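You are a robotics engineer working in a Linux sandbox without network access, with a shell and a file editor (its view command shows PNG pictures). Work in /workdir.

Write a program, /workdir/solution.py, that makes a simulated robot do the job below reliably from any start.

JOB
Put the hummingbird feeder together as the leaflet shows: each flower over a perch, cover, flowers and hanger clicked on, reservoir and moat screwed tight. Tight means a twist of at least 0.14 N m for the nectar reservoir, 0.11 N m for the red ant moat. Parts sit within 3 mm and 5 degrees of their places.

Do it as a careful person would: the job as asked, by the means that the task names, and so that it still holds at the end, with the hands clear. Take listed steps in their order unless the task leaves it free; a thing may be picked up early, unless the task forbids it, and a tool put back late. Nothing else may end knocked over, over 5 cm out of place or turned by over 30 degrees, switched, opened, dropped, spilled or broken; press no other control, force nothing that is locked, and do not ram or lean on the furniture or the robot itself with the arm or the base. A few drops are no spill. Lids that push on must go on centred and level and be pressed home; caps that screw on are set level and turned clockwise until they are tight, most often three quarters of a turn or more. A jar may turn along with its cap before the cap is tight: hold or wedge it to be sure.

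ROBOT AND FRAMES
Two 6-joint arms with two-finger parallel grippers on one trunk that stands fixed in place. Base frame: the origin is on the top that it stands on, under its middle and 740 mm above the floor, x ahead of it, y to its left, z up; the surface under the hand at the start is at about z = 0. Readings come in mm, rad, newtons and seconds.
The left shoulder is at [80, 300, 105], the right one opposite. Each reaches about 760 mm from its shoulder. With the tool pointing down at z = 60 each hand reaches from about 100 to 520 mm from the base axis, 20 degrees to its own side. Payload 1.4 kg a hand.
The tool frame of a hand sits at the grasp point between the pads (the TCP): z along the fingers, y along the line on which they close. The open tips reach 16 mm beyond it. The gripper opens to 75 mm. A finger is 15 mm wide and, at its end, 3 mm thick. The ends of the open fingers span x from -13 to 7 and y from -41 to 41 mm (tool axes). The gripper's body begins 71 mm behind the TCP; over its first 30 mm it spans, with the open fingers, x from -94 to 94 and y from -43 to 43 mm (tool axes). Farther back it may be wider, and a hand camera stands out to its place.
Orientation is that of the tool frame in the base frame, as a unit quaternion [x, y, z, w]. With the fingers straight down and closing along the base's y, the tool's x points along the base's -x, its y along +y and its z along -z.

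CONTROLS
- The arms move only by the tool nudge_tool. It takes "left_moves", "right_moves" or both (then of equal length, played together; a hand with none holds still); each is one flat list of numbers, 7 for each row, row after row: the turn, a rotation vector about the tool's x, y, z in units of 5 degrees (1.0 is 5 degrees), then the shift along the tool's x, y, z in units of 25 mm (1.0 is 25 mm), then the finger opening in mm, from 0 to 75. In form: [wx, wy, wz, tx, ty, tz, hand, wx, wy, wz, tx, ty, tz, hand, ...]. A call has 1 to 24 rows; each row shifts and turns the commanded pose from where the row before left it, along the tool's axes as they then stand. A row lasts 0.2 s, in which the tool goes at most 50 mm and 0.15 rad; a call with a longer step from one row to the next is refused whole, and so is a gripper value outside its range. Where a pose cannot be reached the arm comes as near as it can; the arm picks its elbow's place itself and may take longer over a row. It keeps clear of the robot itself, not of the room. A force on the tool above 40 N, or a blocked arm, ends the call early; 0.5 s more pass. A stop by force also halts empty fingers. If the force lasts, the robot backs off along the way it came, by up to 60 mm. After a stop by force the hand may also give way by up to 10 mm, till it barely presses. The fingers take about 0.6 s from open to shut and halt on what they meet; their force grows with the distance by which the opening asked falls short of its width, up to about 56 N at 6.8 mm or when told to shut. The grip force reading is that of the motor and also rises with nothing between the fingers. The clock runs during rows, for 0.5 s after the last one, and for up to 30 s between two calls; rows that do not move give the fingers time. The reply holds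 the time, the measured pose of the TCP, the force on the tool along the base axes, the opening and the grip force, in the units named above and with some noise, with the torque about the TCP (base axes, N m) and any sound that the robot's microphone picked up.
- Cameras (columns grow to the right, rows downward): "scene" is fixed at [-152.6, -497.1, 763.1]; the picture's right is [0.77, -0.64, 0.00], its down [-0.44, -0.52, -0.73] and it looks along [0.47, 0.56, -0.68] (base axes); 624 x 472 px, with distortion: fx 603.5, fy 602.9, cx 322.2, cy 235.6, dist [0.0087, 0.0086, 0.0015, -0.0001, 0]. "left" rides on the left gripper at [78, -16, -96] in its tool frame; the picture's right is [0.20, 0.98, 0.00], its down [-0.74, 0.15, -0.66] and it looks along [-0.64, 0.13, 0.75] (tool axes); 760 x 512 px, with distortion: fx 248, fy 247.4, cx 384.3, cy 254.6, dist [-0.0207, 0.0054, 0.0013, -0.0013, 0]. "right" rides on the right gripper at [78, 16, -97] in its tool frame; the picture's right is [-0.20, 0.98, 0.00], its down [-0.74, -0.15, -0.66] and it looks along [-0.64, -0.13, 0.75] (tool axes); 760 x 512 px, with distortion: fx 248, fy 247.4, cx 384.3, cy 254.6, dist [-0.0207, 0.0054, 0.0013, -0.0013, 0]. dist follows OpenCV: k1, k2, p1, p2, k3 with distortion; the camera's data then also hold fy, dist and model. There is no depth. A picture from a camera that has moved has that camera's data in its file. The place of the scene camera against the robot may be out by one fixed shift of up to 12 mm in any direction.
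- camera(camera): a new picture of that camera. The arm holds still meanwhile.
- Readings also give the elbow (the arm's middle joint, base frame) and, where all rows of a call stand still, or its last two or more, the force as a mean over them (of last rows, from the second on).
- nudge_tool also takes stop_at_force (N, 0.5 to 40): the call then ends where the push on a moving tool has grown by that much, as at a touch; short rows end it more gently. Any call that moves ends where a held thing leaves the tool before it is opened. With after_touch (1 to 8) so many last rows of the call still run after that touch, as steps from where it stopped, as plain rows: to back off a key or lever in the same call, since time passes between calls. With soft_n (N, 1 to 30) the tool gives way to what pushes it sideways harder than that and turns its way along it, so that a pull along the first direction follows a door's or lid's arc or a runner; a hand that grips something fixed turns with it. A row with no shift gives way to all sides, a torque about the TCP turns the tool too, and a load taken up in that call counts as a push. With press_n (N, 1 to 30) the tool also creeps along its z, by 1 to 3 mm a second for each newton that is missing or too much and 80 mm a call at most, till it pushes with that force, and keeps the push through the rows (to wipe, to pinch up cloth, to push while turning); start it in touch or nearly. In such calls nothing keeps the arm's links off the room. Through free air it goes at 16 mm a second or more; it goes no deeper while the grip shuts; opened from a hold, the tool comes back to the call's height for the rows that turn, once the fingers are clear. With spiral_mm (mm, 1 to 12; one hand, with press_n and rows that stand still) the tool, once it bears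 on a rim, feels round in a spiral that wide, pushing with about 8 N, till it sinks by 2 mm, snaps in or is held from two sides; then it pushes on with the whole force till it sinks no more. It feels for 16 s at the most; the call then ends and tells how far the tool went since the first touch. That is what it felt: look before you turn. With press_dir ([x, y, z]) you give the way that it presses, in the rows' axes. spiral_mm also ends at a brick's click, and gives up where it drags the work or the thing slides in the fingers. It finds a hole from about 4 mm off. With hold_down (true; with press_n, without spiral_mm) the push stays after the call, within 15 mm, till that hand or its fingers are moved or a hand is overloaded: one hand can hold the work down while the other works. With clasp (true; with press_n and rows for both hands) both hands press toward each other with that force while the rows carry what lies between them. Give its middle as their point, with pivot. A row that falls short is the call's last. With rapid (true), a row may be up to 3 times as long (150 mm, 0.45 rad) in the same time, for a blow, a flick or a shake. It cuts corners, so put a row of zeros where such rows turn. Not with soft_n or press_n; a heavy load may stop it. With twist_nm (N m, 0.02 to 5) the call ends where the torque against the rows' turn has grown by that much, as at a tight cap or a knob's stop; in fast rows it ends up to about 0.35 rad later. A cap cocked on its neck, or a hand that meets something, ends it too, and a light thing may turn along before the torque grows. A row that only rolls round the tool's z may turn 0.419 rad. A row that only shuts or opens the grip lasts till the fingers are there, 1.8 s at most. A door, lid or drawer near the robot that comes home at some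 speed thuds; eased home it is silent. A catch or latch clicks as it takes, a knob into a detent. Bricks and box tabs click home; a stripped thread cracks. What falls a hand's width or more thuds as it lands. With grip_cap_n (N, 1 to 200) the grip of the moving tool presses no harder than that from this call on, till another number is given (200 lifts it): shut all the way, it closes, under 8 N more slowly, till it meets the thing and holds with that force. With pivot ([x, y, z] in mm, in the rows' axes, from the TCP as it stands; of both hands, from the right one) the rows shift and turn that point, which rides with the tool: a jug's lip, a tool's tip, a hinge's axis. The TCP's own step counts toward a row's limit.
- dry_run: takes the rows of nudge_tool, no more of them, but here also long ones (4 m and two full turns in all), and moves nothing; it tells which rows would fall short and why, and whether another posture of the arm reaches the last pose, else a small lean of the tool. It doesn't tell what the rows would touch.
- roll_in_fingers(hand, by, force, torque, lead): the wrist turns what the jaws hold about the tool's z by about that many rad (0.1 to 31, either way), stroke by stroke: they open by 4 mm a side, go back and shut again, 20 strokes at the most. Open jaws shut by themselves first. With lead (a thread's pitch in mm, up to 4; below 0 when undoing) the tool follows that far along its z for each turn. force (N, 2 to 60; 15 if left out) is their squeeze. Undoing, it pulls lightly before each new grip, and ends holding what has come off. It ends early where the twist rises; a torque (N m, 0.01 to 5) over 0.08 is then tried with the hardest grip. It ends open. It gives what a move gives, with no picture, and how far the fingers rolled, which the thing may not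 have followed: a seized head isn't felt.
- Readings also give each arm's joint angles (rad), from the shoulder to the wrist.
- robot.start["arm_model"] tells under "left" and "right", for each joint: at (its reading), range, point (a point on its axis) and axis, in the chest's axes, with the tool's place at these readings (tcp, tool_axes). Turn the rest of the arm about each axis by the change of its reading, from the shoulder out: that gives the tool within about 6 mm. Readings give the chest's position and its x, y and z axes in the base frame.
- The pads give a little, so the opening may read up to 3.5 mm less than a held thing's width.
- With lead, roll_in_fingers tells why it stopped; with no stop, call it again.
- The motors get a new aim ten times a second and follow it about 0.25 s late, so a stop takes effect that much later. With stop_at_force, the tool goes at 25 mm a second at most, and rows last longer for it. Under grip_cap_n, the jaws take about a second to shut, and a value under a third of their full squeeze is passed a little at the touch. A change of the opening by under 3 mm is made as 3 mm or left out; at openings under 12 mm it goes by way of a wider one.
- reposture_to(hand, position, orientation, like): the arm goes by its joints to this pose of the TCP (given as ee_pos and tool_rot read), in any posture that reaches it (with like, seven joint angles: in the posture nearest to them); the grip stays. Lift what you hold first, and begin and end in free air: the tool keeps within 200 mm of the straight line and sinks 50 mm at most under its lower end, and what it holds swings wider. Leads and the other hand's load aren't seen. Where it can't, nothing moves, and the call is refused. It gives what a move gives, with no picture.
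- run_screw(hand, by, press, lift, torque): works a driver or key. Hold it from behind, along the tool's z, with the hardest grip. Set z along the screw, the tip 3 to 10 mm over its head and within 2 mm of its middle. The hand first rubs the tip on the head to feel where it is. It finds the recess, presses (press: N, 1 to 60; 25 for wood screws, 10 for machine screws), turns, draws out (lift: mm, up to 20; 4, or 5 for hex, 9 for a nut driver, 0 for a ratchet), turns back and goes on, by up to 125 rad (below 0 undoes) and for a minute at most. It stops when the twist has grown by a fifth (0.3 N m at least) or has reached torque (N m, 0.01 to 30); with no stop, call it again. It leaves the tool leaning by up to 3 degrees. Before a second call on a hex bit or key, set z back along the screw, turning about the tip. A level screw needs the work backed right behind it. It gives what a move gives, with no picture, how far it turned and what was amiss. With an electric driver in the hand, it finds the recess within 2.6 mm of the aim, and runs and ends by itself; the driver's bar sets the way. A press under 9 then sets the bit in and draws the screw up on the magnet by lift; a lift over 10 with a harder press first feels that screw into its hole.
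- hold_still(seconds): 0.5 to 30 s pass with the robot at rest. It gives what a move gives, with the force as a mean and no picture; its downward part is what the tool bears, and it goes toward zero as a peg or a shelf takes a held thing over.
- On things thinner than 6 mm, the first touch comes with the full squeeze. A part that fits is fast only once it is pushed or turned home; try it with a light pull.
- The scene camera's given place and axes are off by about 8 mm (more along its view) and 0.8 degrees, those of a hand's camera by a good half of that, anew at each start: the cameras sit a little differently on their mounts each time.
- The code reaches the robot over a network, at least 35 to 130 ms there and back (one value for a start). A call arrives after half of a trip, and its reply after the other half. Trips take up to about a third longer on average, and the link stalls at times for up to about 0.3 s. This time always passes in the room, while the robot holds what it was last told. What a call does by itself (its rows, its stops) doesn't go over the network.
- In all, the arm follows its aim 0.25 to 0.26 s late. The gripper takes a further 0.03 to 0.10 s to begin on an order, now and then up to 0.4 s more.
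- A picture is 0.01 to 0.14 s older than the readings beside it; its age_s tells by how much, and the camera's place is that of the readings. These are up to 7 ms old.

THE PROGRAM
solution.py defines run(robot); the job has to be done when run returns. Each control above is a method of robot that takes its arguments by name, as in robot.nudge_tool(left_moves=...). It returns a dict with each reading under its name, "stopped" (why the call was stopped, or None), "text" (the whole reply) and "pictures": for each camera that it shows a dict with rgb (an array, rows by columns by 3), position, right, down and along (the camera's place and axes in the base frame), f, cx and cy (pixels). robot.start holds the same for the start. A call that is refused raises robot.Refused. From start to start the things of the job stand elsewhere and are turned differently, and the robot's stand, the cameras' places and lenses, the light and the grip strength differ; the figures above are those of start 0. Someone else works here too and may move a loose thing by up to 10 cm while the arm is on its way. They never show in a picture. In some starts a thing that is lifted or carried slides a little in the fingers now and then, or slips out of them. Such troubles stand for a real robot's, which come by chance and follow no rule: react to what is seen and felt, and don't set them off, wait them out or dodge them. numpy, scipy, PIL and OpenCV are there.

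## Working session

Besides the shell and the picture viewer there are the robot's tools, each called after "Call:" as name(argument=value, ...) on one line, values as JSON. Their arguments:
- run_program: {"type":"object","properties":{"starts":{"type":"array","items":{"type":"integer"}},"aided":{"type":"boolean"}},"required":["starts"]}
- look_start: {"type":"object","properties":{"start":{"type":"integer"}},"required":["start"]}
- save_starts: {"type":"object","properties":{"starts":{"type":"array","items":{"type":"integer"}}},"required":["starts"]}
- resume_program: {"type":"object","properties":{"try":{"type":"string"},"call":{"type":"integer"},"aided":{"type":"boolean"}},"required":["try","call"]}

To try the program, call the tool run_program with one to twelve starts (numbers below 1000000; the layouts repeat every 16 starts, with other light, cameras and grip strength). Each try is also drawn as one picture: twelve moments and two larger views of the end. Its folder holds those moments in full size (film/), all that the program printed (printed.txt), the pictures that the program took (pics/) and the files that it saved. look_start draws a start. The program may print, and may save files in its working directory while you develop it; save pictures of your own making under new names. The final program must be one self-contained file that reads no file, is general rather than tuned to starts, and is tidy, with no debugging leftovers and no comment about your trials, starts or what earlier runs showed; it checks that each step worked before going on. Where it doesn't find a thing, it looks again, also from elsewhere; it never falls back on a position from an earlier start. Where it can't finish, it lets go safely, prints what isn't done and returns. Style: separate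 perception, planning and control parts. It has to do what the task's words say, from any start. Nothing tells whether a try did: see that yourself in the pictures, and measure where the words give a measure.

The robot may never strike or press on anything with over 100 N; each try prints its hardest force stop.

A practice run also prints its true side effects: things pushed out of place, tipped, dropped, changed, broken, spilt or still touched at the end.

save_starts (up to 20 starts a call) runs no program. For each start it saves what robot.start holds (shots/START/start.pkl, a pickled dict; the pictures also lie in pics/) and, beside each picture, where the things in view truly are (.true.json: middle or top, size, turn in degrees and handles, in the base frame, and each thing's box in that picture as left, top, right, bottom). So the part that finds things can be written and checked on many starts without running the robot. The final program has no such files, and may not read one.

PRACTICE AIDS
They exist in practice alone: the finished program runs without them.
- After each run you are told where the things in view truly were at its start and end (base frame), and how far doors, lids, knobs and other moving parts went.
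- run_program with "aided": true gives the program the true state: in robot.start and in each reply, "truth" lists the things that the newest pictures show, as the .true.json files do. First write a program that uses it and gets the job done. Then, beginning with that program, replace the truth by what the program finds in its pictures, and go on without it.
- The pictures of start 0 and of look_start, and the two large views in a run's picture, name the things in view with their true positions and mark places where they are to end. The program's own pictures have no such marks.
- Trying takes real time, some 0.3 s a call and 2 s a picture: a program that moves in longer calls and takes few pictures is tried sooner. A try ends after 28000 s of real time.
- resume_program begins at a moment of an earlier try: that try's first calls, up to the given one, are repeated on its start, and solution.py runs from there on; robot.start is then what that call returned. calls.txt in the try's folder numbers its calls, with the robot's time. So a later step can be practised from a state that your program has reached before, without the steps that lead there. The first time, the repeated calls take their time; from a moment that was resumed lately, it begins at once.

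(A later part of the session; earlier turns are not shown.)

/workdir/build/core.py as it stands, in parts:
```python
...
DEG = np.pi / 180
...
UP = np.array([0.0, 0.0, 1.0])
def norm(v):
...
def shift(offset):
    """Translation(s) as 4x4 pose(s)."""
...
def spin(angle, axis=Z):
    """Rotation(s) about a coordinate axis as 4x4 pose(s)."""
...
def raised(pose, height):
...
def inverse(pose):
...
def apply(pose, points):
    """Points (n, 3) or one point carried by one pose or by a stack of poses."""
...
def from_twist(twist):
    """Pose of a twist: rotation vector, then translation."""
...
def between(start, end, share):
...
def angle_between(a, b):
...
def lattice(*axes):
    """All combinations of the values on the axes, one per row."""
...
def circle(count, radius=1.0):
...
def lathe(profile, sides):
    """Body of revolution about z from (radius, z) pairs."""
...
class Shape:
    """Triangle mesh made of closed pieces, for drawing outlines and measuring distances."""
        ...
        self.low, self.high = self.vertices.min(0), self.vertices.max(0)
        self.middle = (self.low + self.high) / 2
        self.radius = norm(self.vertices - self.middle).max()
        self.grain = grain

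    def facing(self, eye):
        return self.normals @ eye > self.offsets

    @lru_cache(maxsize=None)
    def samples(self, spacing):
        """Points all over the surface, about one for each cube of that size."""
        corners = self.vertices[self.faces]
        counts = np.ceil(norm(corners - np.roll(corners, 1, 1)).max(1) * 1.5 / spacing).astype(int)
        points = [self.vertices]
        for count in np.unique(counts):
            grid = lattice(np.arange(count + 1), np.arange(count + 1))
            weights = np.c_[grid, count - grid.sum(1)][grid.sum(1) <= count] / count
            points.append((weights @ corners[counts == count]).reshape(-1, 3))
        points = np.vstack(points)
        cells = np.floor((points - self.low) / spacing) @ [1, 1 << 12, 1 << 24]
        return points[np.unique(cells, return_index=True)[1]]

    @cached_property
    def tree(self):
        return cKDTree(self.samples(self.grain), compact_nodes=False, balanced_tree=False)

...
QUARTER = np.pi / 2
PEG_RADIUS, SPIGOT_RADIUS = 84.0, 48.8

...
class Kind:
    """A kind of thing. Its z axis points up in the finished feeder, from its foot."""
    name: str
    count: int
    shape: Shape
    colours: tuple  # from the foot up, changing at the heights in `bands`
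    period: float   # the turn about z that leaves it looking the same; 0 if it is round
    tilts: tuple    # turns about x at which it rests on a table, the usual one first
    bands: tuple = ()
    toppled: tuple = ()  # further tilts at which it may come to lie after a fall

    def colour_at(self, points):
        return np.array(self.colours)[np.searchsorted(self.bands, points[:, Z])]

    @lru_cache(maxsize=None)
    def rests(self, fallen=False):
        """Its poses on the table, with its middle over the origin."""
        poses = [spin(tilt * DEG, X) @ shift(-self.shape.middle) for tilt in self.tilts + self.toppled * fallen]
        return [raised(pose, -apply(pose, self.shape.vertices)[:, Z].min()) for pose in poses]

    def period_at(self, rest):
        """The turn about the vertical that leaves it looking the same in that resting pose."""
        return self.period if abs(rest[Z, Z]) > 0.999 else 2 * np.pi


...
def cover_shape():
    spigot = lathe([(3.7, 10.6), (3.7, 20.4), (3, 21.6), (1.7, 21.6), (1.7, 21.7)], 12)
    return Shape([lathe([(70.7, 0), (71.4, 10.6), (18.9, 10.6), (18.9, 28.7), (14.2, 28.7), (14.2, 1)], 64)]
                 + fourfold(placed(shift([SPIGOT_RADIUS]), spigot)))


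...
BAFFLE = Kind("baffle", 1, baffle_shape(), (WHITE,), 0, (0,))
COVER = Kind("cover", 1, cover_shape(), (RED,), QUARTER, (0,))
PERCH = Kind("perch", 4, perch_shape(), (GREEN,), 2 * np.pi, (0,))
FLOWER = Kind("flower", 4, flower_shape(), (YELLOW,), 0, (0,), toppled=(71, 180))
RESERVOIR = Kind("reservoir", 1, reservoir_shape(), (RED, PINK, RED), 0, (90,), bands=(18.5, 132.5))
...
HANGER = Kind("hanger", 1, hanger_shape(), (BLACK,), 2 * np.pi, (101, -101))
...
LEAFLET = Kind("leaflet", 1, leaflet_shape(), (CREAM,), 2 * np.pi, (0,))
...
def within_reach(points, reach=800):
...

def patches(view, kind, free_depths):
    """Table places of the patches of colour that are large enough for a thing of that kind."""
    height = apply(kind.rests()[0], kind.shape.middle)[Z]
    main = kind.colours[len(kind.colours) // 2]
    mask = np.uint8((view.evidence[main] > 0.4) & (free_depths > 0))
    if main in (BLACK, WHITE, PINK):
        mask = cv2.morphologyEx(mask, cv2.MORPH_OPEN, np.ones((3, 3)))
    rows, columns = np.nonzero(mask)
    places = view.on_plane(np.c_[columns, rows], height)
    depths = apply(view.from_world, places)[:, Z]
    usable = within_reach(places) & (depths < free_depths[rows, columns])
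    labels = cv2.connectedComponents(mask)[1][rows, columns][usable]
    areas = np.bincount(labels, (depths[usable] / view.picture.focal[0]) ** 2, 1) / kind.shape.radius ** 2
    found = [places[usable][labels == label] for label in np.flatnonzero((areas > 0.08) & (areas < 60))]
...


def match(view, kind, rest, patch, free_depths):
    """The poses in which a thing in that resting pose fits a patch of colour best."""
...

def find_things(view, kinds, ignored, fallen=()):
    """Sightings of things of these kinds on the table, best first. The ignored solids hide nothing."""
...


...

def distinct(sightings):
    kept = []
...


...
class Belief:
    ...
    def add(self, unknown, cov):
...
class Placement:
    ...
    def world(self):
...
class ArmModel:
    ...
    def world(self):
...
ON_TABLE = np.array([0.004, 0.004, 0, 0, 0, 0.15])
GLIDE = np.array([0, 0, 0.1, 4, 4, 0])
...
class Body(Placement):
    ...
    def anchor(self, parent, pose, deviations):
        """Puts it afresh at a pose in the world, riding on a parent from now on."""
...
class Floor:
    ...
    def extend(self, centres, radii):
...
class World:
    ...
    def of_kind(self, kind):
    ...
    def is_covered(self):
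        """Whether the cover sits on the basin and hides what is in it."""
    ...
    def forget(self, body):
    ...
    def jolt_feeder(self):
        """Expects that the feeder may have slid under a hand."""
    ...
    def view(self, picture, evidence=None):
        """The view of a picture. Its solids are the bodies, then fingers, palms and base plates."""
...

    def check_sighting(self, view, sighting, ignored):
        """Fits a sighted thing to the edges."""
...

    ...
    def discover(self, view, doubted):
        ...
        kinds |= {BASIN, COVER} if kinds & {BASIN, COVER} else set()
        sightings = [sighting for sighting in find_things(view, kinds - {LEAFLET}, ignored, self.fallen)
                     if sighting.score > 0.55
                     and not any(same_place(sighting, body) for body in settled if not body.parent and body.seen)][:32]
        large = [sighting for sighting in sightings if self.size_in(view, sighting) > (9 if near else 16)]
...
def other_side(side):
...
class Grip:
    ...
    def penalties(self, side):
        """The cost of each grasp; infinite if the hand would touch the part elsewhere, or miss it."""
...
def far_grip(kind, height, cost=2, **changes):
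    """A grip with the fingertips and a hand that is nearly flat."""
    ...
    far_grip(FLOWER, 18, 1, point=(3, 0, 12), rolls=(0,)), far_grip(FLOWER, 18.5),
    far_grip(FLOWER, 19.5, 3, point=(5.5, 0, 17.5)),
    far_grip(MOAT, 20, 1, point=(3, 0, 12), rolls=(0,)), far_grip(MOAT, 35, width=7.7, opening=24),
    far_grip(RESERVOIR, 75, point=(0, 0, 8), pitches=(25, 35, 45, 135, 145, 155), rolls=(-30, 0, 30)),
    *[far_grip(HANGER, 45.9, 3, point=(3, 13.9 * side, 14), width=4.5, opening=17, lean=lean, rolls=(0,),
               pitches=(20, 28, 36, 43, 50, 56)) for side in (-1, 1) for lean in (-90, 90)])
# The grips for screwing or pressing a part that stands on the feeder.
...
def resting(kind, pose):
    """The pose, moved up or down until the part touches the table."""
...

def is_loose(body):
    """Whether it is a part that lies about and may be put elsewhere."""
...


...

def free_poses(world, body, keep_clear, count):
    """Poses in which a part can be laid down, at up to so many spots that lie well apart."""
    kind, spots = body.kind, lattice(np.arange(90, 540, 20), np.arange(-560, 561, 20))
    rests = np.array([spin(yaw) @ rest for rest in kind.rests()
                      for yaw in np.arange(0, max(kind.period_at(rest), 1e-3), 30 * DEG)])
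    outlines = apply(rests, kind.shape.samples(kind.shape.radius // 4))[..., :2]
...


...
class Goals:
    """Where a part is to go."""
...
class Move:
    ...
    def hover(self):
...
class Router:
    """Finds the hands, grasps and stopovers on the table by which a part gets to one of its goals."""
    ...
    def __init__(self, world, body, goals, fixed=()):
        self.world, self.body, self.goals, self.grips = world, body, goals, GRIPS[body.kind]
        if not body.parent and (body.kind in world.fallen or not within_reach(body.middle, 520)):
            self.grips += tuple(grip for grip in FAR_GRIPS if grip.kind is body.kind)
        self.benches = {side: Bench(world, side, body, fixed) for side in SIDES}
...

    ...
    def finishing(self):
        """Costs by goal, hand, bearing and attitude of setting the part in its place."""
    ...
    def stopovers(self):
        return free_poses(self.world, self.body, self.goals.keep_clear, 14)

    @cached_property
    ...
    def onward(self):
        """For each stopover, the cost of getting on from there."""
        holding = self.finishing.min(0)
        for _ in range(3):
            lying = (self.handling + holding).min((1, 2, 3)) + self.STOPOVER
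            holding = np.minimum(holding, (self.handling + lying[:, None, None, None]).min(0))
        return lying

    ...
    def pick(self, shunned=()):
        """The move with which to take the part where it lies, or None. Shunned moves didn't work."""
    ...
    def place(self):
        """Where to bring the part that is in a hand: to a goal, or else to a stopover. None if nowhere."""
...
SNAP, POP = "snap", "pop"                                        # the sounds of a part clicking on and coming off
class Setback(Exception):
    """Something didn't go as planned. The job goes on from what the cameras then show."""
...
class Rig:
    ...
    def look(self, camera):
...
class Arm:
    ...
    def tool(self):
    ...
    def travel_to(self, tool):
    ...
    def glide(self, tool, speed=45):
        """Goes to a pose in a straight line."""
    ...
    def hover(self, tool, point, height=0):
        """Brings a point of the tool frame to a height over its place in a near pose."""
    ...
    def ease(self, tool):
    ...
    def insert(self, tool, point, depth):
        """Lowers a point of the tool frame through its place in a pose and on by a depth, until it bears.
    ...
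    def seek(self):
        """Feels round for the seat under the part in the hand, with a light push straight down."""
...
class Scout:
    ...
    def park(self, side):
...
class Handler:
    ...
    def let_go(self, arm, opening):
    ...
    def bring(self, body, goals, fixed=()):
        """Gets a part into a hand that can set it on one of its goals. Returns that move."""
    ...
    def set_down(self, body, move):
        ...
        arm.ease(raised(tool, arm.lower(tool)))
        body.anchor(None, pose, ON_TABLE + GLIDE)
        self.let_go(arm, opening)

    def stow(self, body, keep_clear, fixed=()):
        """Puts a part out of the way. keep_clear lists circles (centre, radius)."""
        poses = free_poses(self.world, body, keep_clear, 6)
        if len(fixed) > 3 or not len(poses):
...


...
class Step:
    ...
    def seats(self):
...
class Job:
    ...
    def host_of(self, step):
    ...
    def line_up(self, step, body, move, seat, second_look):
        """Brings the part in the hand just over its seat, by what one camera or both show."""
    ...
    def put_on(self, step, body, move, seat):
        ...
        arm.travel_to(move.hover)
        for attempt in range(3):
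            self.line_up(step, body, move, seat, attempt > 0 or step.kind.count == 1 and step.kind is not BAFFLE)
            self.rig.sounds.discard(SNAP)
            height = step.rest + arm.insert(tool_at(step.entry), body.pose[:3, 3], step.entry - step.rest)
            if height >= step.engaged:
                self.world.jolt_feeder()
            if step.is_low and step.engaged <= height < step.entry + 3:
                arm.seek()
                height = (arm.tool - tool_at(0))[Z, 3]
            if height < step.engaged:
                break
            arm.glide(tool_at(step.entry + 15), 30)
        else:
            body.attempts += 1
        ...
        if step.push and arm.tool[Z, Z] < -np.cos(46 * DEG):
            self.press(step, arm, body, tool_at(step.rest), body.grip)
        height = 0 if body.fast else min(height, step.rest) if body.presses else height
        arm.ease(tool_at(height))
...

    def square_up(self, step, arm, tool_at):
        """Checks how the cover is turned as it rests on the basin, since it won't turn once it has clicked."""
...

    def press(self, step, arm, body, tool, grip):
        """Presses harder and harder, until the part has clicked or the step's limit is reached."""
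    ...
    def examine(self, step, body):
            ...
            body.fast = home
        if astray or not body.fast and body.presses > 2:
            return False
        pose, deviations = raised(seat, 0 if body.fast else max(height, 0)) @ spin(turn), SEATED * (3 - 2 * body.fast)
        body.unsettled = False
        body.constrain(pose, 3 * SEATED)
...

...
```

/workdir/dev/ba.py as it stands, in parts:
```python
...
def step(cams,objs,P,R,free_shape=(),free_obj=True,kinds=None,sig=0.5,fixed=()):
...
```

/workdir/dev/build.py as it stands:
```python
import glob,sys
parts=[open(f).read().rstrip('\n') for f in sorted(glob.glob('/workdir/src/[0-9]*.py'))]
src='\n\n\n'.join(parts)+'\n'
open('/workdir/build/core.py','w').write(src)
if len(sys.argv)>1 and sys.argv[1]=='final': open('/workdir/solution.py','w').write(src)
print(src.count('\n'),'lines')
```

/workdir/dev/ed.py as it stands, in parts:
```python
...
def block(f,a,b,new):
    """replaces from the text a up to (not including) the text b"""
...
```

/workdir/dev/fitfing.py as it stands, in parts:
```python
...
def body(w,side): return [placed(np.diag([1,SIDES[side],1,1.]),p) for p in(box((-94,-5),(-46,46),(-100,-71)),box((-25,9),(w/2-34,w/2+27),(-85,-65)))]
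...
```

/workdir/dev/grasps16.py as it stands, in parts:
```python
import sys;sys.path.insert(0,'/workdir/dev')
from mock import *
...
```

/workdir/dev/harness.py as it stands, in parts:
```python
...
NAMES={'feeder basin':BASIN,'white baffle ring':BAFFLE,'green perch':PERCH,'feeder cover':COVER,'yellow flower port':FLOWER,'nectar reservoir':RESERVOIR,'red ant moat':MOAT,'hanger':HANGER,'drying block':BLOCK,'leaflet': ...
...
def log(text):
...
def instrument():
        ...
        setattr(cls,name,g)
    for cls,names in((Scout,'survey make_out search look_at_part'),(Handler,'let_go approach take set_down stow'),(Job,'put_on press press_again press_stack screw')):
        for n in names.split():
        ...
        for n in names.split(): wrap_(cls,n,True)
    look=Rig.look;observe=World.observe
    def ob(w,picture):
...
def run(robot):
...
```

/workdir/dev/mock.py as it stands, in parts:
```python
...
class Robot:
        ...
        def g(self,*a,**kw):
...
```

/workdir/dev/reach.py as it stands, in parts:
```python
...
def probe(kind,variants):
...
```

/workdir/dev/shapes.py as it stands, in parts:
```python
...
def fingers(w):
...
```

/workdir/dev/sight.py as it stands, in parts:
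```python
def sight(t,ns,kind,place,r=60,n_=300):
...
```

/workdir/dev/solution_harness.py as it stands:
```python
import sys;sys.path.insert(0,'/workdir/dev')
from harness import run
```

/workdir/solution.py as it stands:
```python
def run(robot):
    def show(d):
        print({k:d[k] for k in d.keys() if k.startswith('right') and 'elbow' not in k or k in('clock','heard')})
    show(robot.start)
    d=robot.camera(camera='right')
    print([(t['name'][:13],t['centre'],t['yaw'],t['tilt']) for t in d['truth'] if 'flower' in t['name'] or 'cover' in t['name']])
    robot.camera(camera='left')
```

```bash
cd /workdir; python3 - <<'E'
import sys; sys.path.insert(0,'/workdir/dev'); from ed import *
sub('20','''    toppled: tuple = ()  # further tilts at which it may come to lie after a fall
''','''    toppled: tuple = ()  # further tilts at which it may come to lie after a fall
    tipping: tuple = ()  # tilts at which it can be let go, so that it falls over to the nearest of those
''')
block('20','    @lru_cache(maxsize=None)\n    def rests','    def period_at','''    @lru_cache(maxsize=None)
    def lying(self, tilt):
        """Its pose on the table at a tilt, with its middle over the origin."""
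        pose = spin(tilt * DEG, X) @ shift(-self.shape.middle)
        return raised(pose, -apply(pose, self.shape.vertices)[:, Z].min())

    def rests(self, fallen=False):
        return [self.lying(tilt) for tilt in self.tilts + self.toppled * fallen]

''')
sub('20','toppled=(71, 180))','toppled=(71, 180), tipping=(105,))')

# search on a raised level
sub('45','''def patches(view, kind, free_depths):
    """Table places of the patches of colour that are large enough for a thing of that kind."""
    height = apply(kind.rests()[0], kind.shape.middle)[Z]
''','''def patches(view, kind, free_depths, floor):
    """Places of the patches of colour that are large enough for a thing of that kind that lies at a height."""
    height = floor + apply(kind.rests()[0], kind.shape.middle)[Z]
''')
block('45','def find_things','def distinct','''def find_things(view, kinds, ignored, fallen=(), floor=0):
    """Sightings of things of these kinds on the table or at a height, best first. The ignored solids hide nothing."""
    free_depths = view.free_depths(ignored)
    sightings = [sighting for kind in kinds for patch in patches(view, kind, free_depths, floor)
                 for rest in kind.rests(kind in fallen)
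                 for sighting in match(view, kind, raised(rest, floor), patch, free_depths)]
    return sorted(sightings, key=lambda sighting: -sighting.score)


def same_place(a, b):
    """Whether two things would overlap so much that only one of them can be there."""
    radii, apart = [min(thing.kind.shape.high[:2]) for thing in (a, b)], a.middle - b.middle
    return LEAFLET not in (a.kind, b.kind) and norm(apart[:2]) < max(*radii, 0.75 * sum(radii)) and abs(apart[Z]) < 24


''')
sub('55','''        sightings = [sighting for sighting in find_things(view, kinds - {LEAFLET}, ignored, self.fallen)
                     if sighting.score > 0.55
''','''        sightings = [sighting for sighting in self.sight(view, kinds - {LEAFLET}, ignored) if sighting.score > 0.55
''')
sub('55','''    def check_sighting(self''','''    def sight(self, view, kinds, ignored):
        """Sightings on the table, and of small parts that may have fallen onto the cover. The best come first."""
        sightings = find_things(view, kinds, ignored, self.fallen)
        for cover in self.of_kind(COVER) * self.is_covered():
            deck = apply(cover.world, COVER_DECK * UP)
            sightings += [sighting for sighting in find_things(view, kinds & self.fallen & {PERCH, FLOWER, HANGER},
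                                                               ignored, self.fallen, deck[Z])
                          if norm((sighting.middle - deck)[:2]) < COVER.shape.high[X]]
        return sorted(sightings, key=lambda sighting: -sighting.score)

    def check_sighting(self''')
sub('20','PEG_RADIUS, SPIGOT_RADIUS = 84.0, 48.8','PEG_RADIUS, SPIGOT_RADIUS, COVER_DECK = 84.0, 48.8, 10.6')
sub('20','''    spigot = lathe([(3.7, 10.6), (3.7, 20.4), (3, 21.6), (1.7, 21.6), (1.7, 21.7)], 12)
    return Shape([lathe([(70.7, 0), (71.4, 10.6), (18.9, 10.6), (18.9, 28.7), (14.2, 28.7), (14.2, 1)], 64)]
''','''    spigot = lathe([(3.7, COVER_DECK), (3.7, 20.4), (3, 21.6), (1.7, 21.6), (1.7, 21.7)], 12)
    return Shape([lathe([(70.7, 0), (71.4, COVER_DECK), (18.9, COVER_DECK), (18.9, 28.7), (14.2, 28.7), (14.2, 1)], 64)]
''')

# grips and routes for toppled flowers
sub('65','''    far_grip(FLOWER, 19.5, 3, point=(5.5, 0, 17.5)),
''','''    far_grip(FLOWER, 19.5, 3, point=(5.5, 0, 17.5)),
    far_grip(FLOWER, 18, 1, point=(0, 0, 10), pitches=(-90, -71, -55, 71, 90, 105), rolls=(0,), slant=0),
    far_grip(FLOWER, 5, 1, point=(0, 0, 12), pitches=(-160, -145, -135, -130, -125, -120, 130, 140, 150, 160, 180),
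             rolls=(0,), width=17.8, opening=36, slant=0),
''')
sub('65','''def is_loose(body):''','''def fallen_over(kind, pose):
    """The pose in which a part comes to rest when it is let go on the table."""
    tilt, hinge = angle_between(pose[:3, Z], UP), np.cross(UP, pose[:3, Z])
    fall = min(np.abs(kind.tilts + kind.toppled) * DEG - tilt, key=abs)
    middle, turn = apply(pose, kind.shape.middle), np.r_[fall * hinge / (norm(hinge) + 1e-9), 0, 0, 0]
    return resting(kind, shift(middle) @ from_twist(turn) @ shift(-middle) @ pose)


def is_loose(body):''')
sub('65','''def free_poses(world, body, keep_clear, count):
    """Poses in which a part can be laid down, at up to so many spots that lie well apart."""
    kind, spots = body.kind, lattice(np.arange(90, 540, 20), np.arange(-560, 561, 20))
    rests = np.array([spin(yaw) @ rest for rest in kind.rests()
''','''def free_poses(world, body, keep_clear, count, tilts):
    """Poses in which a part can be laid down at these tilts, at up to so many spots that lie well apart."""
    kind, spots = body.kind, lattice(np.arange(90, 540, 20), np.arange(-560, 561, 20))
    rests = np.array([spin(yaw) @ rest for rest in map(kind.lying, tilts)
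''')
sub('65','''        if not body.parent and (body.kind in world.fallen or not within_reach(body.middle, 520)):
''','''        if body.kind in world.fallen or not (body.parent or within_reach(body.middle, 520)):
''')
sub('65','''        return free_poses(self.world, self.body, self.goals.keep_clear, 14)
''','''        kind = self.body.kind
        tilts = kind.tilts + (kind.toppled + kind.tipping) * (kind in self.world.fallen)
        return free_poses(self.world, self.body, self.goals.keep_clear, 14, tilts)
''')
sub('65','''        holding = self.finishing.min(0)
        for _ in range(3):
            lying = (self.handling + holding).min((1, 2, 3)) + self.STOPOVER
''','''        holding = self.finishing.min(0)
        toppling = abs(angle_between(self.stopovers[:, :3, Z], UP) - self.body.kind.tilts[0] * DEG)
        for _ in range(3):
            lying = (self.handling + holding).min((1, 2, 3)) + self.STOPOVER + 1.5 * toppling
''')
sub('80','poses = free_poses(self.world, body, keep_clear, 6)','poses = free_poses(self.world, body, keep_clear, 6, body.kind.tilts)')
sub('80','''        body.anchor(None, pose, ON_TABLE + GLIDE)
        self.let_go(arm, opening)''','''        body.anchor(None, fallen_over(body.kind, pose), ON_TABLE + GLIDE)
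        self.let_go(arm, opening)''')

# putting on
block('80','        for attempt in range(3):\n            self.line_up','            if height < step.engaged:\n                break','''        for attempt in range(3):
            self.line_up(step, body, move, seat, attempt > 0 or step.kind.count == 1 and step.kind is not BAFFLE)
            self.rig.sounds.discard(SNAP)
            height = step.rest + arm.insert(tool_at(step.entry), body.pose[:3, 3], step.entry - step.rest)
            if height >= step.engaged:
                self.world.jolt_feeder()
            if step.engaged <= height < step.entry + 3:
                if step.is_low:
                    arm.seek()
                    height = (arm.tool - tool_at(0))[Z, 3]
                elif attempt:
                    height = self.probe(step, arm, body, tool_at)
''')
sub('80','''            self.press(step, arm, body, tool_at(step.rest), body.grip)
        height = 0''','''            attitude = tool_at(step.rest)
            self.check_upright(step, arm, body, seat)
            self.press(step, arm, body, attitude, body.grip)
            self.check_upright(step, arm, body, seat)
        height = 0''')
sub('80','''    def square_up(self''','''    def probe(self, step, arm, body, tool_at):
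        """Tries the places round the expected one, lifting the part in between. Returns how high it ends."""
        expected, height = body.pose, step.entry
        for offset in 1.3 * circle(6):
            body.pose = shift(offset @ arm.tool[:2, :3]) @ expected
            arm.hover(tool_at(step.entry), body.pose[:3, 3], 7)
            height = step.rest + arm.insert(tool_at(step.entry), body.pose[:3, 3], step.entry - step.rest)
            if height < step.engaged:
                return height
        body.pose = expected
        return height

    def check_upright(self, step, arm, body, seat):
        """A flower that catches on its spigot swivels in the fingers. It is then lifted off again."""
        if step.kind is FLOWER and SNAP not in self.rig.sounds:
            arm.ease(arm.tool)
            self.rig.look(arm.side)
            misfit = inverse(self.host_of(step).world @ seat) @ body.world
            if body.seen and (misfit[Z, Z] < np.cos(10 * DEG) or norm(misfit[:2, 3]) > 3):
                arm.glide(raised(arm.tool, step.entry + 15), 30)
                self.rig.look(arm.side)
                raise Setback("the flower went on askew")

    def square_up(self''')
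sub('80','''        if astray or not body.fast and body.presses > 2:
            return False
''','''        if astray or not body.fast and body.presses > 2:
            self.world.fallen.add(body.kind)
            return False
''')
E
grep -n "def circle" -A4 src/10_geometry.py; python3 dev/build.py; awk 'length>120' build/core.py; cat dev/grasps16.py | head -30
```

```text
113:def circle(count, radius=1.0):
114-    angles = np.arange(count) * 2 * np.pi / count
115-    return np.c_[np.cos(angles), np.sin(angles)] * np.reshape(radius, (-1, 1))
116-
117-
3148 lines
import sys;sys.path.insert(0,'/workdir/dev')
from mock import *
def world(k):
    T=layout(k)
    def observe(w,pic):
        if not w.bodies:
            for kind,P in T:
                b=Body(w.belief,kind);w.bodies.append(b);b.anchor(None,P,ON_TABLE);b.confirmed=b.turn_known=True
                w.floor.extend(apply(P,kind.shape.vertices),0 if kind is LEAFLET else 35)
    World.observe=observe
    return World(start(k))
if __name__=='__main__':
  for k in range(16):
    w=world(k)
    for b in w.bodies:
        if b.kind not in GRIPS: continue
        n=[];m=[]
        for side in SIDES:
            B=Bench(w,side,b)
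            n.append([int((B.costs(b.world@g.grasps,g,34,g.penalties(side)<np.inf)<np.inf).sum()) for g in GRIPS[b.kind]+tuple(g for g in FAR_GRIPS if g.kind is b.kind and not within_reach(b.middle,520))]);m.append(int(sum((B.costs(b.world@g.grasps,g,34,g.penalties(side)<np.inf,False)<np.inf).sum() for g in GRIPS[b.kind]+tuple(g for g in FAR_GRIPS if g.kind is b.kind and not within_reach(b.middle,520)))))
        d=[(b.middle-nominal_base(s)[:3,3])[:2] for s in SIDES];d=min(d,key=norm)
        if np.sum(n)<8 or norm(d)>570: print(k,b.kind.name,b.middle.round(),'r',round(norm(d)),'axis rel. outward',round(wrap(np.arctan2(b.world[1,2],b.world[0,2])-np.arctan2(d[1],d[0]))/DEG),n,m)
  for k,gs in GRIPS.items():
    if len(gs)>1: print(k.name,[np.isfinite(g.penalties('left')).sum(0).tolist() for g in gs])
```

```bash
cd /workdir; cat > dev/righting.py <<'E'
import sys;sys.path.insert(0,'/workdir/dev')
from grasps16 import *
w=world(0)
w.bodies=[b for b in w.bodies if b.kind in(LEAFLET,BASIN,COVER) or b is w.of_kind(FLOWER)[0]]
bas,cov,fl=w.of_kind(BASIN)[0],w.of_kind(COVER)[0],w.of_kind(FLOWER)[0]
bas.anchor(None,shift([290,0])@spin(QUARTER/2),ON_TABLE);w.feeder=bas;cov.anchor(bas,raised(bas.world,19),SEATED)
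w.fallen.add(FLOWER);step=STEPS[3]
w.floor.extend(np.array([[100,-600],[100,600],[550,-600],[550,600]]),10)
goals=Goals(raised(cov.world@step.seats[:1],3),0.,step.entry-step.rest+16,30*DEG,[(bas.world[:3,3],137)])
print([np.isfinite(g.penalties('left')).sum(0).tolist() for g in FAR_GRIPS if g.kind is FLOWER])
def route(pose):
    fl.anchor(None,pose,ON_TABLE);out=[];t=time.time()
    for n in range(6):
        m=Router(w,fl,goals).pick()
        if m is None: return ' '.join(out)+' NONE'
        arm=w.arms[m.side];fl.grip=m.grip;fl.pose=inverse(m.tool)@fl.world;fl.parent=arm
        p=Router(w,fl,goals).place()
        if p is None: fl.anchor(None,pose,ON_TABLE);return ' '.join(out)+' NOPLACE'
        lean=lambda m:round(np.arccos(-m.tool[2,2])/DEG)
        P=p.tool@fl.pose;out.append(f'{m.side[0]}{lean(m)}>{lean(p)}'+('' if p.goal is not None else f'@{angle_between(P[:3,2],UP)/DEG:.0f}'))
        if p.goal is not None: break
        fl.anchor(None,fallen_over(FLOWER,resting(FLOWER,P)),ON_TABLE)
    return ' '.join(out)+f' {time.time()-t:.0f}s'
if __name__=='__main__':
  for xy,z in (((250,250),0),((450,380),0),((150,130),0),((520,-120),0),((600,-300),0),((180,-480),0),((290+35,-35),29.6)):
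    print(xy,'180:',route(shift([*xy,z])@FLOWER.lying(180)),flush=True)
    print('   71:',[route(shift([*xy,z])@spin(y*DEG)@FLOWER.lying(71)) for y in (10,100,190,280)],flush=True)
E
OMP_NUM_THREADS=1 timeout 560 python3 dev/righting.py
```

```text
[[24, 24, 24, 24, 24, 24], [24, 24, 24, 24, 24, 24, 24, 24, 24, 24, 24, 24, 24, 24, 24, 24, 24, 24, 24, 24, 24, 24, 24, 24, 24, 24, 24, 24, 24, 24], [24, 24, 24, 24, 24, 24, 24, 24, 24, 24, 24, 24, 24, 24, 24, 24, 24, 24, 24, 24, 24, 24, 24, 24, 24, 24, 24, 24, 24, 24], [24, 24, 24, 24, 24, 24], [24, 24, 24, 24, 24, 24, 24, 24, 24, 24, 24]]
(250, 250) 180: l40>35@105 r22>49@0 l0>0 6s/workdir/dev/righting.py:19: RuntimeWarning: invalid value encountered in arccos
  lean=lambda m:round(np.arccos(-m.tool[2,2])/DEG)
Traceback (most recent call last):
  File "/workdir/dev/righting.py", line 27, in <module>
    print('   71:',[route(shift([*xy,z])@spin(y*DEG)@FLOWER.lying(71)) for y in (10,100,190,280)],flush=True)
                    ~~~~~^^^^^^^^^^^^^^^^^^^^^^^^^^^^^^^^^^^^^^^^^^^^^
  File "/workdir/dev/righting.py", line 20, in route
    P=p.tool@fl.pose;out.append(f'{m.side[0]}{lean(m)}>{lean(p)}'+('' if p.goal is not None else f'@{angle_between(P[:3,2],UP)/DEG:.0f}'))
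                                                        ~~~~^^^
  File "/workdir/dev/righting.py", line 19, in <lambda>
    lean=lambda m:round(np.arccos(-m.tool[2,2])/DEG)
                  ~~~~~^^^^^^^^^^^^^^^^^^^^^^^^^^^^^
ValueError: cannot convert float NaN to integer
```

```bash
cd /workdir; sed -i 's/np.arccos(-m.tool\[2,2\])/np.arccos(min(1,-m.tool[2,2]))/' dev/righting.py; OMP_NUM_THREADS=1 timeout 560 python3 dev/righting.py | tail -n +2
```

```text
(250, 250) 180: l40>35@105 r22>49@0 l0>0 7s
   71: ['l28>43@0 l0>0 4s', 'l22>49@0 l0>0 3s', 'l51>20 1s', 'l14>0@71 l41>30 3s']
(450, 380) 180: l40>35@105 r22>49@0 l0>0 6s
   71: ['l41>30 0s', 'l0>0@71 l41>30 3s', 'l41>30 0s', 'l41>30 0s']
(150, 130) 180: l40>35@105 r22>49@0 l0>0 5s
   71: ['r41>30 0s', 'l28>43@0 l0>0 3s', 'l19>19@71 l41>30 5s', 'r41>30 0s']
(520, -120) 180: r35>40@105 l34>37@0 l0>0 6s
   71: ['r42>6@71 l51>20 4s', ' NONE', 'l43>56@0 l0>0 3s', 'r44>28 1s']
(600, -300) 180: r35>40@105 l34>37@0 l0>0 6s
   71: ['r14>0@71 l51>20 4s', 'r34>34@71 l41>30 5s', 'r14>0@71 l51>20 5s', 'r41>30 0s']
(180, -480) 180: r40>35@105 r22>49@0 l0>0 6s
   71: ['r22>49@0 l0>0 3s', 'r22>49@0 l0>0 4s', 'r14>0@71 l51>20 4s', 'r41>30 1s']
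(325, -35) 180: r40>35@105 r22>49@0 l0>0 7s
   71: ['r43>28 0s', 'r0>0@71 l51>20 5s', 'l41>30 0s', 'l36>37@0 l0>0 4s']
```

```bash
cd /workdir; ls runs/059_start83/ck | tr '\n' ' '; grep "== CK" runs/059_start83/log.txt | sed -n 1,24p | tr '\n' ';' | tr -s ' '; cat > dev/exp_topple.py <<'E'
w,H=job.world,job.handler;rng=np.random.default_rng(limit.get('seed',0))
def truths(): return [(t['centre'],t['tilt']) for t in px.last.get('truth') or [] if NAMES[t['name']] is FLOWER]
fl=[b for b in w.of_kind(FLOWER) if not b.parent]
for b,mode in zip(fl,limit['modes']):
    w.fallen.add(FLOWER)
    if mode in(180,71):
        poses=free_poses(w,b,job.keep_clear,4,(mode,));poses=poses[rng.permutation(len(poses))[:6]]
        H.set_down(b,H.bring(b,Goals(poses,keep_clear=job.keep_clear)))
        if b in w.bodies: w.forget(b)
    else:
        cov=w.of_kind(COVER)[0]
        poses=cov.world@spin(QUARTER/2+np.arange(4)*QUARTER)@shift([45,0,10.6+rng.uniform(12,25)]) if mode=='cover' else raised(free_poses(w,b,job.keep_clear,2,(0,)),30)
        move=H.bring(b,Goals(poses,lift=20));arm=job.arms[move.side];job.scout.park(other_side(move.side));arm.travel_to(move.hover)
        c=b.middle;t=shift(c-[0,0,12])@from_twist(np.r_[arm.tool[:3,1]*rng.choice([-1,1])*rng.uniform(.3,.5),0,0,0])@shift(-c)@arm.tool
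        arm.glide(t);w.forget(b);H.let_go(arm,50)
    log(f'EXP {mode} {truths()}')
job.run()
E
sed -i 's/^    look=Rig.look;observe=World.observe/    cu=Job.check_upright\n    def cu2(job,step,arm,body,seat):\n        n=G["proxy"].pics\n        try: cu(job,step,arm,body,seat)\n        finally:\n            m=inverse(job.host_of(step).world@seat)@body.world\n            if G["proxy"].pics>n: log(f"UPRIGHT seen {body.seen} tilt {np.arccos(min(1,m[2,2]))\/DEG:.1f} side {norm(m[:2,3]):.1f} h {m[2,3]:.1f}")\n    Job.check_upright=cu2\n&/' dev/harness.py; sed -i "s/(Job,'put_on press/(Job,'put_on probe press/" dev/harness.py; grep -n "cu2" -A3 dev/harness.py | head; cp dev/solution_harness.py solution.py
```

```text
0_0.0.pkl 102_244.5.pkl 135_307.8.pkl 164_365.8.pkl 208_442.9.pkl 261_564.6.pkl 27_98.9.pkl 287_613.3.pkl 313_660.5.pkl 340_706.6.pkl 368_755.0.pkl 394_808.5.pkl 44_141.5.pkl 471_996.4.pkl 498_1051.5.pkl 616_1323.8.pkl 660_1403.4.pkl 678_1440.8.pkl 680_1446.6.pkl 683_1457.2.pkl 686_1469.0.pkl 70_185.0.pkl  0 0 == CK look_round ; 27 99 == CK place_basin ; 44 142 == CK a baffle; 70 185 == CK a baffle; 70 185 == CK a baffle; 70 185 == CK a cover; 102 244 == CK a cover; 102 244 == CK a cover; 102 244 == CK a perch; 135 308 == CK a perch; 135 308 == CK a perch; 164 366 == CK a perch; 164 366 == CK a perch; 208 443 == CK a perch; 208 443 == CK a perch; 261 565 == CK a perch; 261 565 == CK a perch; 261 565 == CK a flower; 287 613 == CK a flower; 287 613 == CK a flower; 313 660 == CK a flower; 313 660 == CK a flower; 340 707 == CK a flower; 340 707 == CK a flower;87:    def cu2(job,step,arm,body,seat):
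88-        n=G["proxy"].pics
89-        try: cu(job,step,arm,body,seat)
90-        finally:
--
93:    Job.check_upright=cu2
94-    look=Rig.look;observe=World.observe
95-    def ob(w,picture):
96-        px=G['proxy']
```

```bash
cd /workdir; echo '{"setbacks":8,"exp":"exp_topple.py","modes":[180,"cover",71,"drop"],"until":"reservoir","seed":1}' > dev/limit.json; echo '{"try":"059_start83","call":261}' > dev/resume.json; python3 dev/build.py
```

```text
3148 lines
```

Call:
resume_program(try="059_start83", call=261, aided=true)

```text
start 83: the program ran to its end; ended at 804 s after 110 calls; force stops 0; side effects: none; picture: runs/062_start83/film.png
truly, at the start (base frame, mm): feeder basin middle [263.0, -73.0, 13.0], turned 61.0 degrees; white baffle ring middle [501.0, -208.0, 9.0], turned 172.0 degrees; green perch middle [224.0, 364.0, 10.0], turned 14.0 degrees; green perch middle [179.0, 188.0, 10.0], turned 50.0 degrees; green perch middle [401.0, -391.0, 10.0], turned 128.0 degrees; green perch middle [309.0, -529.0, 10.0], turned 42.0 degrees; feeder cover middle [407.0, 154.0, 15.0], turned 107.0 degrees; yellow flower port middle [255.0, -304.0, 11.0], turned 51.0 degrees; yellow flower port middle [177.0, -404.0, 11.0], turned 18.0 degrees; yellow flower port middle [314.0, -251.0, 11.0], turned 108.0 degrees; yellow flower port middle [481.0, -19.0, 11.0], turned -14.0 degrees; nectar reservoir middle [489.0, -365.0, 29.0], turned 84.0 degrees; red ant moat middle [623.0, -413.0, 20.0], turned 161.0 degrees; hanger middle [460.0, -89.0, 8.0], turned 117.0 degrees; drying block middle [460.0, -300.0, 13.0], turned -90.0 degrees; leaflet middle [664.0, -130.0, 133.0], turned -90.0 degrees
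truly, at the end (base frame, mm): feeder basin middle [280.0, -16.0, 13.0], turned -89.0 degrees; green perch middle [212.0, -86.0, 14.0], turned -134.0 degrees; green perch middle [349.0, 54.0, 14.0], turned 46.0 degrees; green perch middle [210.0, 52.0, 14.0], turned 135.0 degrees; green perch middle [350.0, -84.0, 14.0], turned -44.0 degrees; feeder cover middle [280.0, -16.0, 34.0], turned 91.0 degrees; yellow flower port middle [255.0, -304.0, 11.0], turned 51.0 degrees; yellow flower port middle [281.0, 171.0, 12.0], turned 63.0 degrees; yellow flower port middle [314.0, -251.0, 11.0], turned 108.0 degrees; yellow flower port middle [481.0, -19.0, 11.0], turned -14.0 degrees; nectar reservoir middle [489.0, -392.0, 28.0], turned -97.0 degrees; red ant moat middle [623.0, -413.0, 20.0], turned 161.0 degrees; hanger middle [460.0, -89.0, 8.0], turned 117.0 degrees; drying block middle [460.0, -300.0, 13.0], turned -90.0 degrees; leaflet middle [664.0, -130.0, 133.0], turned -90.0 degrees
e "/workdir/dev/harness.py", line 140, in run
    if limit.get('exp'): exec(open('/workdir/dev/'+limit['exp']).read(),dict(globals(),job=job,px=px,limit=limit))
                         ~~~~^^^^^^^^^^^^^^^^^^^^^^^^^^^^^^^^^^^^^^^^^^^^^^^^^^^^^^^^^^^^^^^^^^^^^^^^^^^^^^^^^^^^^
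  File "<string>", line 8, in <module>
  File "/workdir/build/core.py", line 2721, in bring
    raise Setback(f"the {body.kind.name} doesn't get nearer to its place")
core.Setback: the flower doesn't get nearer to its place

calls 371 pics 29 clock 804 real 248 cpu 53
```

```bash
cd /workdir; grep -v "^ *[0-9]* *[0-9]* *\. \|travel()" runs/062_start83/log.txt | cut -c1-140 | sed -n 1,46p
```

```text
 261    565 pick() -> [right tilt30 at[ 174. -402.   25.] c13.0 b[] gNone] 1.7s
 261    565 take(flower@[ 171. -403.   11.] [right tilt30 at[ 174. -402.   25.] c13.0 b[] gNone])
 261    565  approach(flower@[ 171. -403.   11.] [right tilt30 at[ 174. -402.   25.] c13.0 b[] gNone])
 264    574   LOOK right 0.3s flo6 flo5
 266    578  close() ->  0.0s
 268    580  LOOK right 0.3s floH[-4.1 1.  0.5] flo6 flo5
 268    580 place() -> [right tilt41 at[139. 120.  20.] c12.7 b[] gNone] 1.4s
 268    580 set_down(flower@[ 173. -404.   44.] [right tilt41 at[139. 120.  20.] c12.7 b[] gNone])
 270    588  LOOK right 0.8s floH[ 0.4 1.4 -0.2] res7 dry covF lea basF[-2.2 -0.3 0. ] perF perF
 274    595  let_go(42)
 277    599   LOOK right 0.8s flo1 res7 perF dry covF lea basF[-2.3 -0.3 0. ] perF perF
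 277    599 pick() -> [left tilt19 at[148. 119.  24.] c9.0 b[] gNone] 1.5s
 277    599 take(flower@[151. 119.  12.] [left tilt19 at[148. 119.  24.] c9.0 b[] gNone])
 277    599  approach(flower@[151. 119.  12.] [left tilt19 at[148. 119.  24.] c9.0 b[] gNone])
 280    613   LOOK left 0.7s flo1 han4 covF basF[-2.2 -0.3 0. ] perF perF perF
 283    617   LOOK left 0.7s flo1 han4 covF basF[-2.1 -0.3 0. ] perF perF
 284    620  close() ->  0.0s
 286    622  LOOK left 0.7s floH[1.8 1.7 0.5] han5 covF basF[-2.1 -0.2 0. ] perF perF perF
 286    622 place() -> [left tilt15 at[335. 169.  23.] c6.9 b[] gNone] 1.2s
 286    622 set_down(flower@[154. 119.  52.] [left tilt15 at[335. 169.  23.] c6.9 b[] gNone])
 289    632  LOOK left 0.6s floH[ 2.2 -0.2 -0.4] han4 flo4 res7 perF dry6 covF lea
 293    639  let_go(42)
 296    642   LOOK left 2.1s flo1 han4 flo3 res7 dry6 covF lea
 296    642 pick() -> [left tilt19 at[327. 151.  24.] c9.0 b[] gNone] 1.2s
 296    642 take(flower@[325. 148.  12.] [left tilt19 at[327. 151.  24.] c9.0 b[] gNone])
 296    642  approach(flower@[325. 148.  12.] [left tilt19 at[327. 151.  24.] c9.0 b[] gNone])
 299    656   LOOK left 0.2s flo0 perF
 301    658   LOOK left 0.3s flo0 perF
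 302    660  close() ->  0.0s
 304    662  LOOK left 0.3s floH[ 1.7 1.5 -0.1] perF
 304    662 place() -> [left tilt14 at[159. 120.  24.] c6.9 b[] gNone] 1.4s
 304    662 set_down(flower@[326. 148.  53.] [left tilt14 at[159. 120.  24.] c6.9 b[] gNone])
 306    668  LOOK left 1.4s floH[ 1.2 1.7 -1.3] han4 flo3 perF covF lea basF[-2.1 -0.2 0. ] perF perF perF
 310    676  let_go(42)
 313    680   LOOK left 1.5s flo2 han4 flo3 covF lea basF[-2.1 -0.2 0. ] perF perF perF
 313    680 pick() -> [right tilt19 at[137. 120.  24.] c9.0 b[] gNone] 1.5s
 313    680 take(flower@[134. 120.  12.] [right tilt19 at[137. 120.  24.] c9.0 b[] gNone])
 313    680  approach(flower@[134. 120.  12.] [right tilt19 at[137. 120.  24.] c9.0 b[] gNone])
 317    699   LOOK right 0.3s flo2 covF perF
 320    703   LOOK right 0.2s flo2 perF
 321    705  close() ->  0.0s
 323    708  LOOK right 0.4s floH[ 2.3 0.8 -0.2] covF perF
 323    708 place() -> [right tilt13 at[ 350. -187.   22.] c6.9 b[] gNone] 1.2s
 323    708 set_down(flower@[134. 121.  54.] [right tilt13 at[ 350. -187.   22.] c6.9 b[] gNone])
 325    714  LOOK right 2.3s floH[-2.2 -0.7 -0.6] han4 flo3 perF dry5 covF lea basF[-2.1 -0.1 0.1] perF perF
 329    723  let_go(42)
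```

```bash
cd /workdir; python3 - <<'E'
import sys; sys.path.insert(0,'/workdir/dev'); from ed import *
sub('dev/exp_topple.py',"fl=[b for b","object.__setattr__(FLOWER,'tipping',())\nfl=[b for b")
sub('dev/exp_topple.py',"job.run()","object.__setattr__(FLOWER,'tipping',(105,))\njob.run()")
sub('dev/exp_topple.py',"poses=poses[rng.permutation(len(poses))[:6]]","poses=poses[rng.permutation(len(poses))[:8]]")
E
```

```text
(no output)
```

Call:
resume_program(try="059_start83", call=261, aided=true)

```text
start 83: the program ran to its end; ended at 565 s after 0 calls; force stops 0; side effects: none; picture: runs/063_start83/film.png
truly, at the start (base frame, mm): feeder basin middle [263.0, -73.0, 13.0], turned 61.0 degrees; white baffle ring middle [501.0, -208.0, 9.0], turned 172.0 degrees; green perch middle [224.0, 364.0, 10.0], turned 14.0 degrees; green perch middle [179.0, 188.0, 10.0], turned 50.0 degrees; green perch middle [401.0, -391.0, 10.0], turned 128.0 degrees; green perch middle [309.0, -529.0, 10.0], turned 42.0 degrees; feeder cover middle [407.0, 154.0, 15.0], turned 107.0 degrees; yellow flower port middle [255.0, -304.0, 11.0], turned 51.0 degrees; yellow flower port middle [177.0, -404.0, 11.0], turned 18.0 degrees; yellow flower port middle [314.0, -251.0, 11.0], turned 108.0 degrees; yellow flower port middle [481.0, -19.0, 11.0], turned -14.0 degrees; nectar reservoir middle [489.0, -365.0, 29.0], turned 84.0 degrees; red ant moat middle [623.0, -413.0, 20.0], turned 161.0 degrees; hanger middle [460.0, -89.0, 8.0], turned 117.0 degrees; drying block middle [460.0, -300.0, 13.0], turned -90.0 degrees; leaflet middle [664.0, -130.0, 133.0], turned -90.0 degrees
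truly, at the end (base frame, mm): feeder basin middle [280.0, -16.0, 13.0], turned -89.0 degrees; white baffle ring middle [280.0, -16.0, 13.0], turned 113.0 degrees; green perch middle [212.0, -86.0, 14.0], turned -134.0 degrees; green perch middle [349.0, 54.0, 14.0], turned 46.0 degrees; green perch middle [210.0, 52.0, 14.0], turned 135.0 degrees; green perch middle [350.0, -84.0, 14.0], turned -44.0 degrees; feeder cover middle [280.0, -16.0, 34.0], turned 91.0 degrees; yellow flower port middle [255.0, -304.0, 11.0], turned 51.0 degrees; yellow flower port middle [177.0, -404.0, 11.0], turned 18.0 degrees; yellow flower port middle [314.0, -251.0, 11.0], turned 108.0 degrees; yellow flower port middle [481.0, -19.0, 11.0], turned -14.0 degrees; nectar reservoir middle [489.0, -392.0, 28.0], turned -97.0 degrees; red ant moat middle [623.0, -413.0, 20.0], turned 161.0 degrees; hanger middle [460.0, -89.0, 8.0], turned 117.0 degrees; drying block middle [460.0, -300.0, 13.0], turned -90.0 degrees
ack (most recent call last):
  File "/workdir/dev/harness.py", line 140, in run
    if limit.get('exp'): exec(open('/workdir/dev/'+limit['exp']).read(),dict(globals(),job=job,px=px,limit=limit))
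                         ~~~~^^^^^^^^^^^^^^^^^^^^^^^^^^^^^^^^^^^^^^^^^^^^^^^^^^^^^^^^^^^^^^^^^^^^^^^^^^^^^^^^^^^^^
  File "<string>", line 9, in <module>
  File "/workdir/build/core.py", line 2711, in bring
    raise Setback(f"no way to move the {body.kind.name}")
core.Setback: no way to move the flower

calls 261 pics 0 clock 565 real 1 cpu 1
```

```bash
cd /workdir; sed -i 's/if mode in(180,71)/if mode in(138,71)/' dev/exp_topple.py; echo '{"setbacks":8,"exp":"exp_topple.py","modes":[138,"cover",71,"drop"],"until":"reservoir","seed":1}' > dev/limit.json
```

```text
(no output)
```

Call:
resume_program(try="059_start83", call=261, aided=true)

```text
start 83: the program ran to its end; ended at 710 s after 62 calls; force stops 0; side effects: hb flower3 is still touched; picture: runs/064_start83/film.png
truly, at the start (base frame, mm): feeder basin middle [263.0, -73.0, 13.0], turned 61.0 degrees; white baffle ring middle [501.0, -208.0, 9.0], turned 172.0 degrees; green perch middle [224.0, 364.0, 10.0], turned 14.0 degrees; green perch middle [179.0, 188.0, 10.0], turned 50.0 degrees; green perch middle [401.0, -391.0, 10.0], turned 128.0 degrees; green perch middle [309.0, -529.0, 10.0], turned 42.0 degrees; feeder cover middle [407.0, 154.0, 15.0], turned 107.0 degrees; yellow flower port middle [255.0, -304.0, 11.0], turned 51.0 degrees; yellow flower port middle [177.0, -404.0, 11.0], turned 18.0 degrees; yellow flower port middle [314.0, -251.0, 11.0], turned 108.0 degrees; yellow flower port middle [481.0, -19.0, 11.0], turned -14.0 degrees; nectar reservoir middle [489.0, -365.0, 29.0], turned 84.0 degrees; red ant moat middle [623.0, -413.0, 20.0], turned 161.0 degrees; hanger middle [460.0, -89.0, 8.0], turned 117.0 degrees; drying block middle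 [460.0, -300.0, 13.0], turned -90.0 degrees; leaflet middle [664.0, -130.0, 133.0], turned -90.0 degrees
truly, at the end (base frame, mm): feeder basin middle [280.0, -16.0, 13.0], turned -89.0 degrees; white baffle ring middle [280.0, -16.0, 13.0], turned 113.0 degrees; green perch middle [212.0, -86.0, 14.0], turned -134.0 degrees; green perch middle [349.0, 54.0, 14.0], turned 46.0 degrees; green perch middle [210.0, 52.0, 14.0], turned 135.0 degrees; green perch middle [350.0, -84.0, 14.0], turned -44.0 degrees; feeder cover middle [280.0, -16.0, 34.0], turned 91.0 degrees; yellow flower port middle [283.0, -64.0, 41.0], turned 12.0 degrees; yellow flower port middle [276.0, 162.0, 11.0], turned 45.0 degrees; yellow flower port middle [314.0, -251.0, 11.0], turned 108.0 degrees; yellow flower port middle [270.0, 159.0, 45.0], turned 108.0 degrees; nectar reservoir middle [489.0, -392.0, 28.0], turned -97.0 degrees; red ant moat middle [623.0, -413.0, 20.0], turned 161.0 degrees; hanger middle [460.0, -89.0, 8.0], turned 117.0 degrees
dev/'+limit['exp']).read(),dict(globals(),job=job,px=px,limit=limit))
                         ~~~~^^^^^^^^^^^^^^^^^^^^^^^^^^^^^^^^^^^^^^^^^^^^^^^^^^^^^^^^^^^^^^^^^^^^^^^^^^^^^^^^^^^^^
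  File "<string>", line 9, in <module>
  File "/workdir/dev/harness.py", line 73, in g
    try: r=f(self,*a,**kw)
           ~^^^^^^^^^^^^^^
  File "/workdir/build/core.py", line 2731, in set_down
    raise Setback(f"the place for the {body.kind.name} isn't free")
core.Setback: the place for the flower isn't free

calls 323 pics 15 clock 710 real 147 cpu 29
```

```bash
cd /workdir; grep -v "^ *[0-9]* *[0-9]* *\. \|travel()" runs/064_start83/log.txt | cut -c1-150 | sed -n 8,46p | grep -v "approach\|take(\|close"
```

```text
 268    581 set_down(flower@[ 173. -405.   43.] [right tilt41 at[264. 150.  20.] c6.3 b[] gNone])
 271    591  LOOK right 0.7s floH-[ 1.1 -0.2 -0. ] perF covF lea
 275    598  let_go(42)
 278    602   LOOK right 0.4s flo1 perF covF lea
 278    602 pick() -> [left tilt34 at[271. 162.  23.] c2.5 b[] gNone] 0.8s
 282    619   LOOK left 0.7s flo1 han5 flo4 res8 perF dry6 covF lea basF[-2.6 -0.6 0. ] perF
 284    622   LOOK left 0.7s flo1 han5 flo4 res8 perF dry6 covF lea basF[-2.6 -0.6 0. ] perF
 288    628  LOOK left 0.7s floH[ 1.6 -0.6 -0.3] han5 flo4 res8 perF dry6 covF lea basF[-2.6 -0.7 0. ]
 288    628 place() -> [left tilt36 at[277. 167.  21.] c0.3 b[] g2] 0.0s
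 288    628 set_down(flower@[272. 162.  53.] [left tilt36 at[277. 167.  21.] c0.3 b[] g2])
 291    637  LOOK left 0.6s floH[ 1.7 0.3 -0.6] han6 flo4 perF covF basF[-2.6 -0.5 0.1] perF perF
 295    644  let_go(42)
 298    648   LOOK left 3.4s flo2 flo4 perF covF lea basF[-3.2 -0.8 0.1] perF perF
 298    648 EXP 138 [([255.0, -304.0, 11.0], 0), ([276.0, 162.0, 11.0], 180), ([314.0, -251.0, 11.0], 0), ([481.0, -19.0, 11.0], 0)]
 298    648 pick() -> [right tilt10 at[ 250. -306.   26.] c0.0 b[] gNone] 1.7s
 301    662   LOOK right 0.6s flo6 han7 lea flo6
 306    670  LOOK right 0.6s floH[-1.8 -0.4 0.4] han7 dry6 lea flo6
 306    670 place() -> [right tilt11 at[275. -62.  77.] c0.0 b[] g2] 0.0s
 309    681 let_go(50)
 312    684  LOOK right 1.9s han6 flo4 res8 dry6 covF lea flo6 perF perF flo4
 312    684 EXP cover [([283.0, -64.0, 41.0], 0), ([276.0, 162.0, 11.0], 180), ([314.0, -251.0, 11.0], 0), ([481.0, -19.0, 11.0], 0)]
 312    684 pick() -> [right tilt30 at[479. -26.  25.] c0.5 b[] gNone] 0.6s
 314    690   LOOK right 1.3s flo4 perF covF lea flo5 perF perF perF flo4
 320    700  LOOK right 1.4s floH[ 0.4 -1.9 0.4] perF covF lea flo6 perF perF perF flo4
 320    700 place() -> [right tilt41 at[261. 155.  20.] c0.3 b[] g0] 0.0s
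 320    700 set_down(flower@[478. -22.  43.] [right tilt41 at[261. 155.  20.] c0.3 b[] g0])
 323    710  LOOK right 1.7s han6 floH[0.4 0.7 0.7] perF covF lea basF[-3.1 -0.8 0. ] flo2
 323    710  SETBACK the place for the flower isn't free
 323    710 Traceback (most recent call last):
  File "/workdir/dev/harness.py", line 140, in run
```

```bash
cd /workdir; python3 - <<'E'
import sys; sys.path.insert(0,'/workdir/dev'); from ed import *
sub('dev/exp_topple.py',"        if b in w.bodies: w.forget(b)\n","")
sub('dev/exp_topple.py',"job.run()","for b in w.of_kind(FLOWER):\n    if not b.parent: w.forget(b)\njob.run()")
sub('dev/exp_topple.py',"rng.uniform(.3,.5)","rng.uniform(.5,.7)")
E
```

```text
(no output)
```

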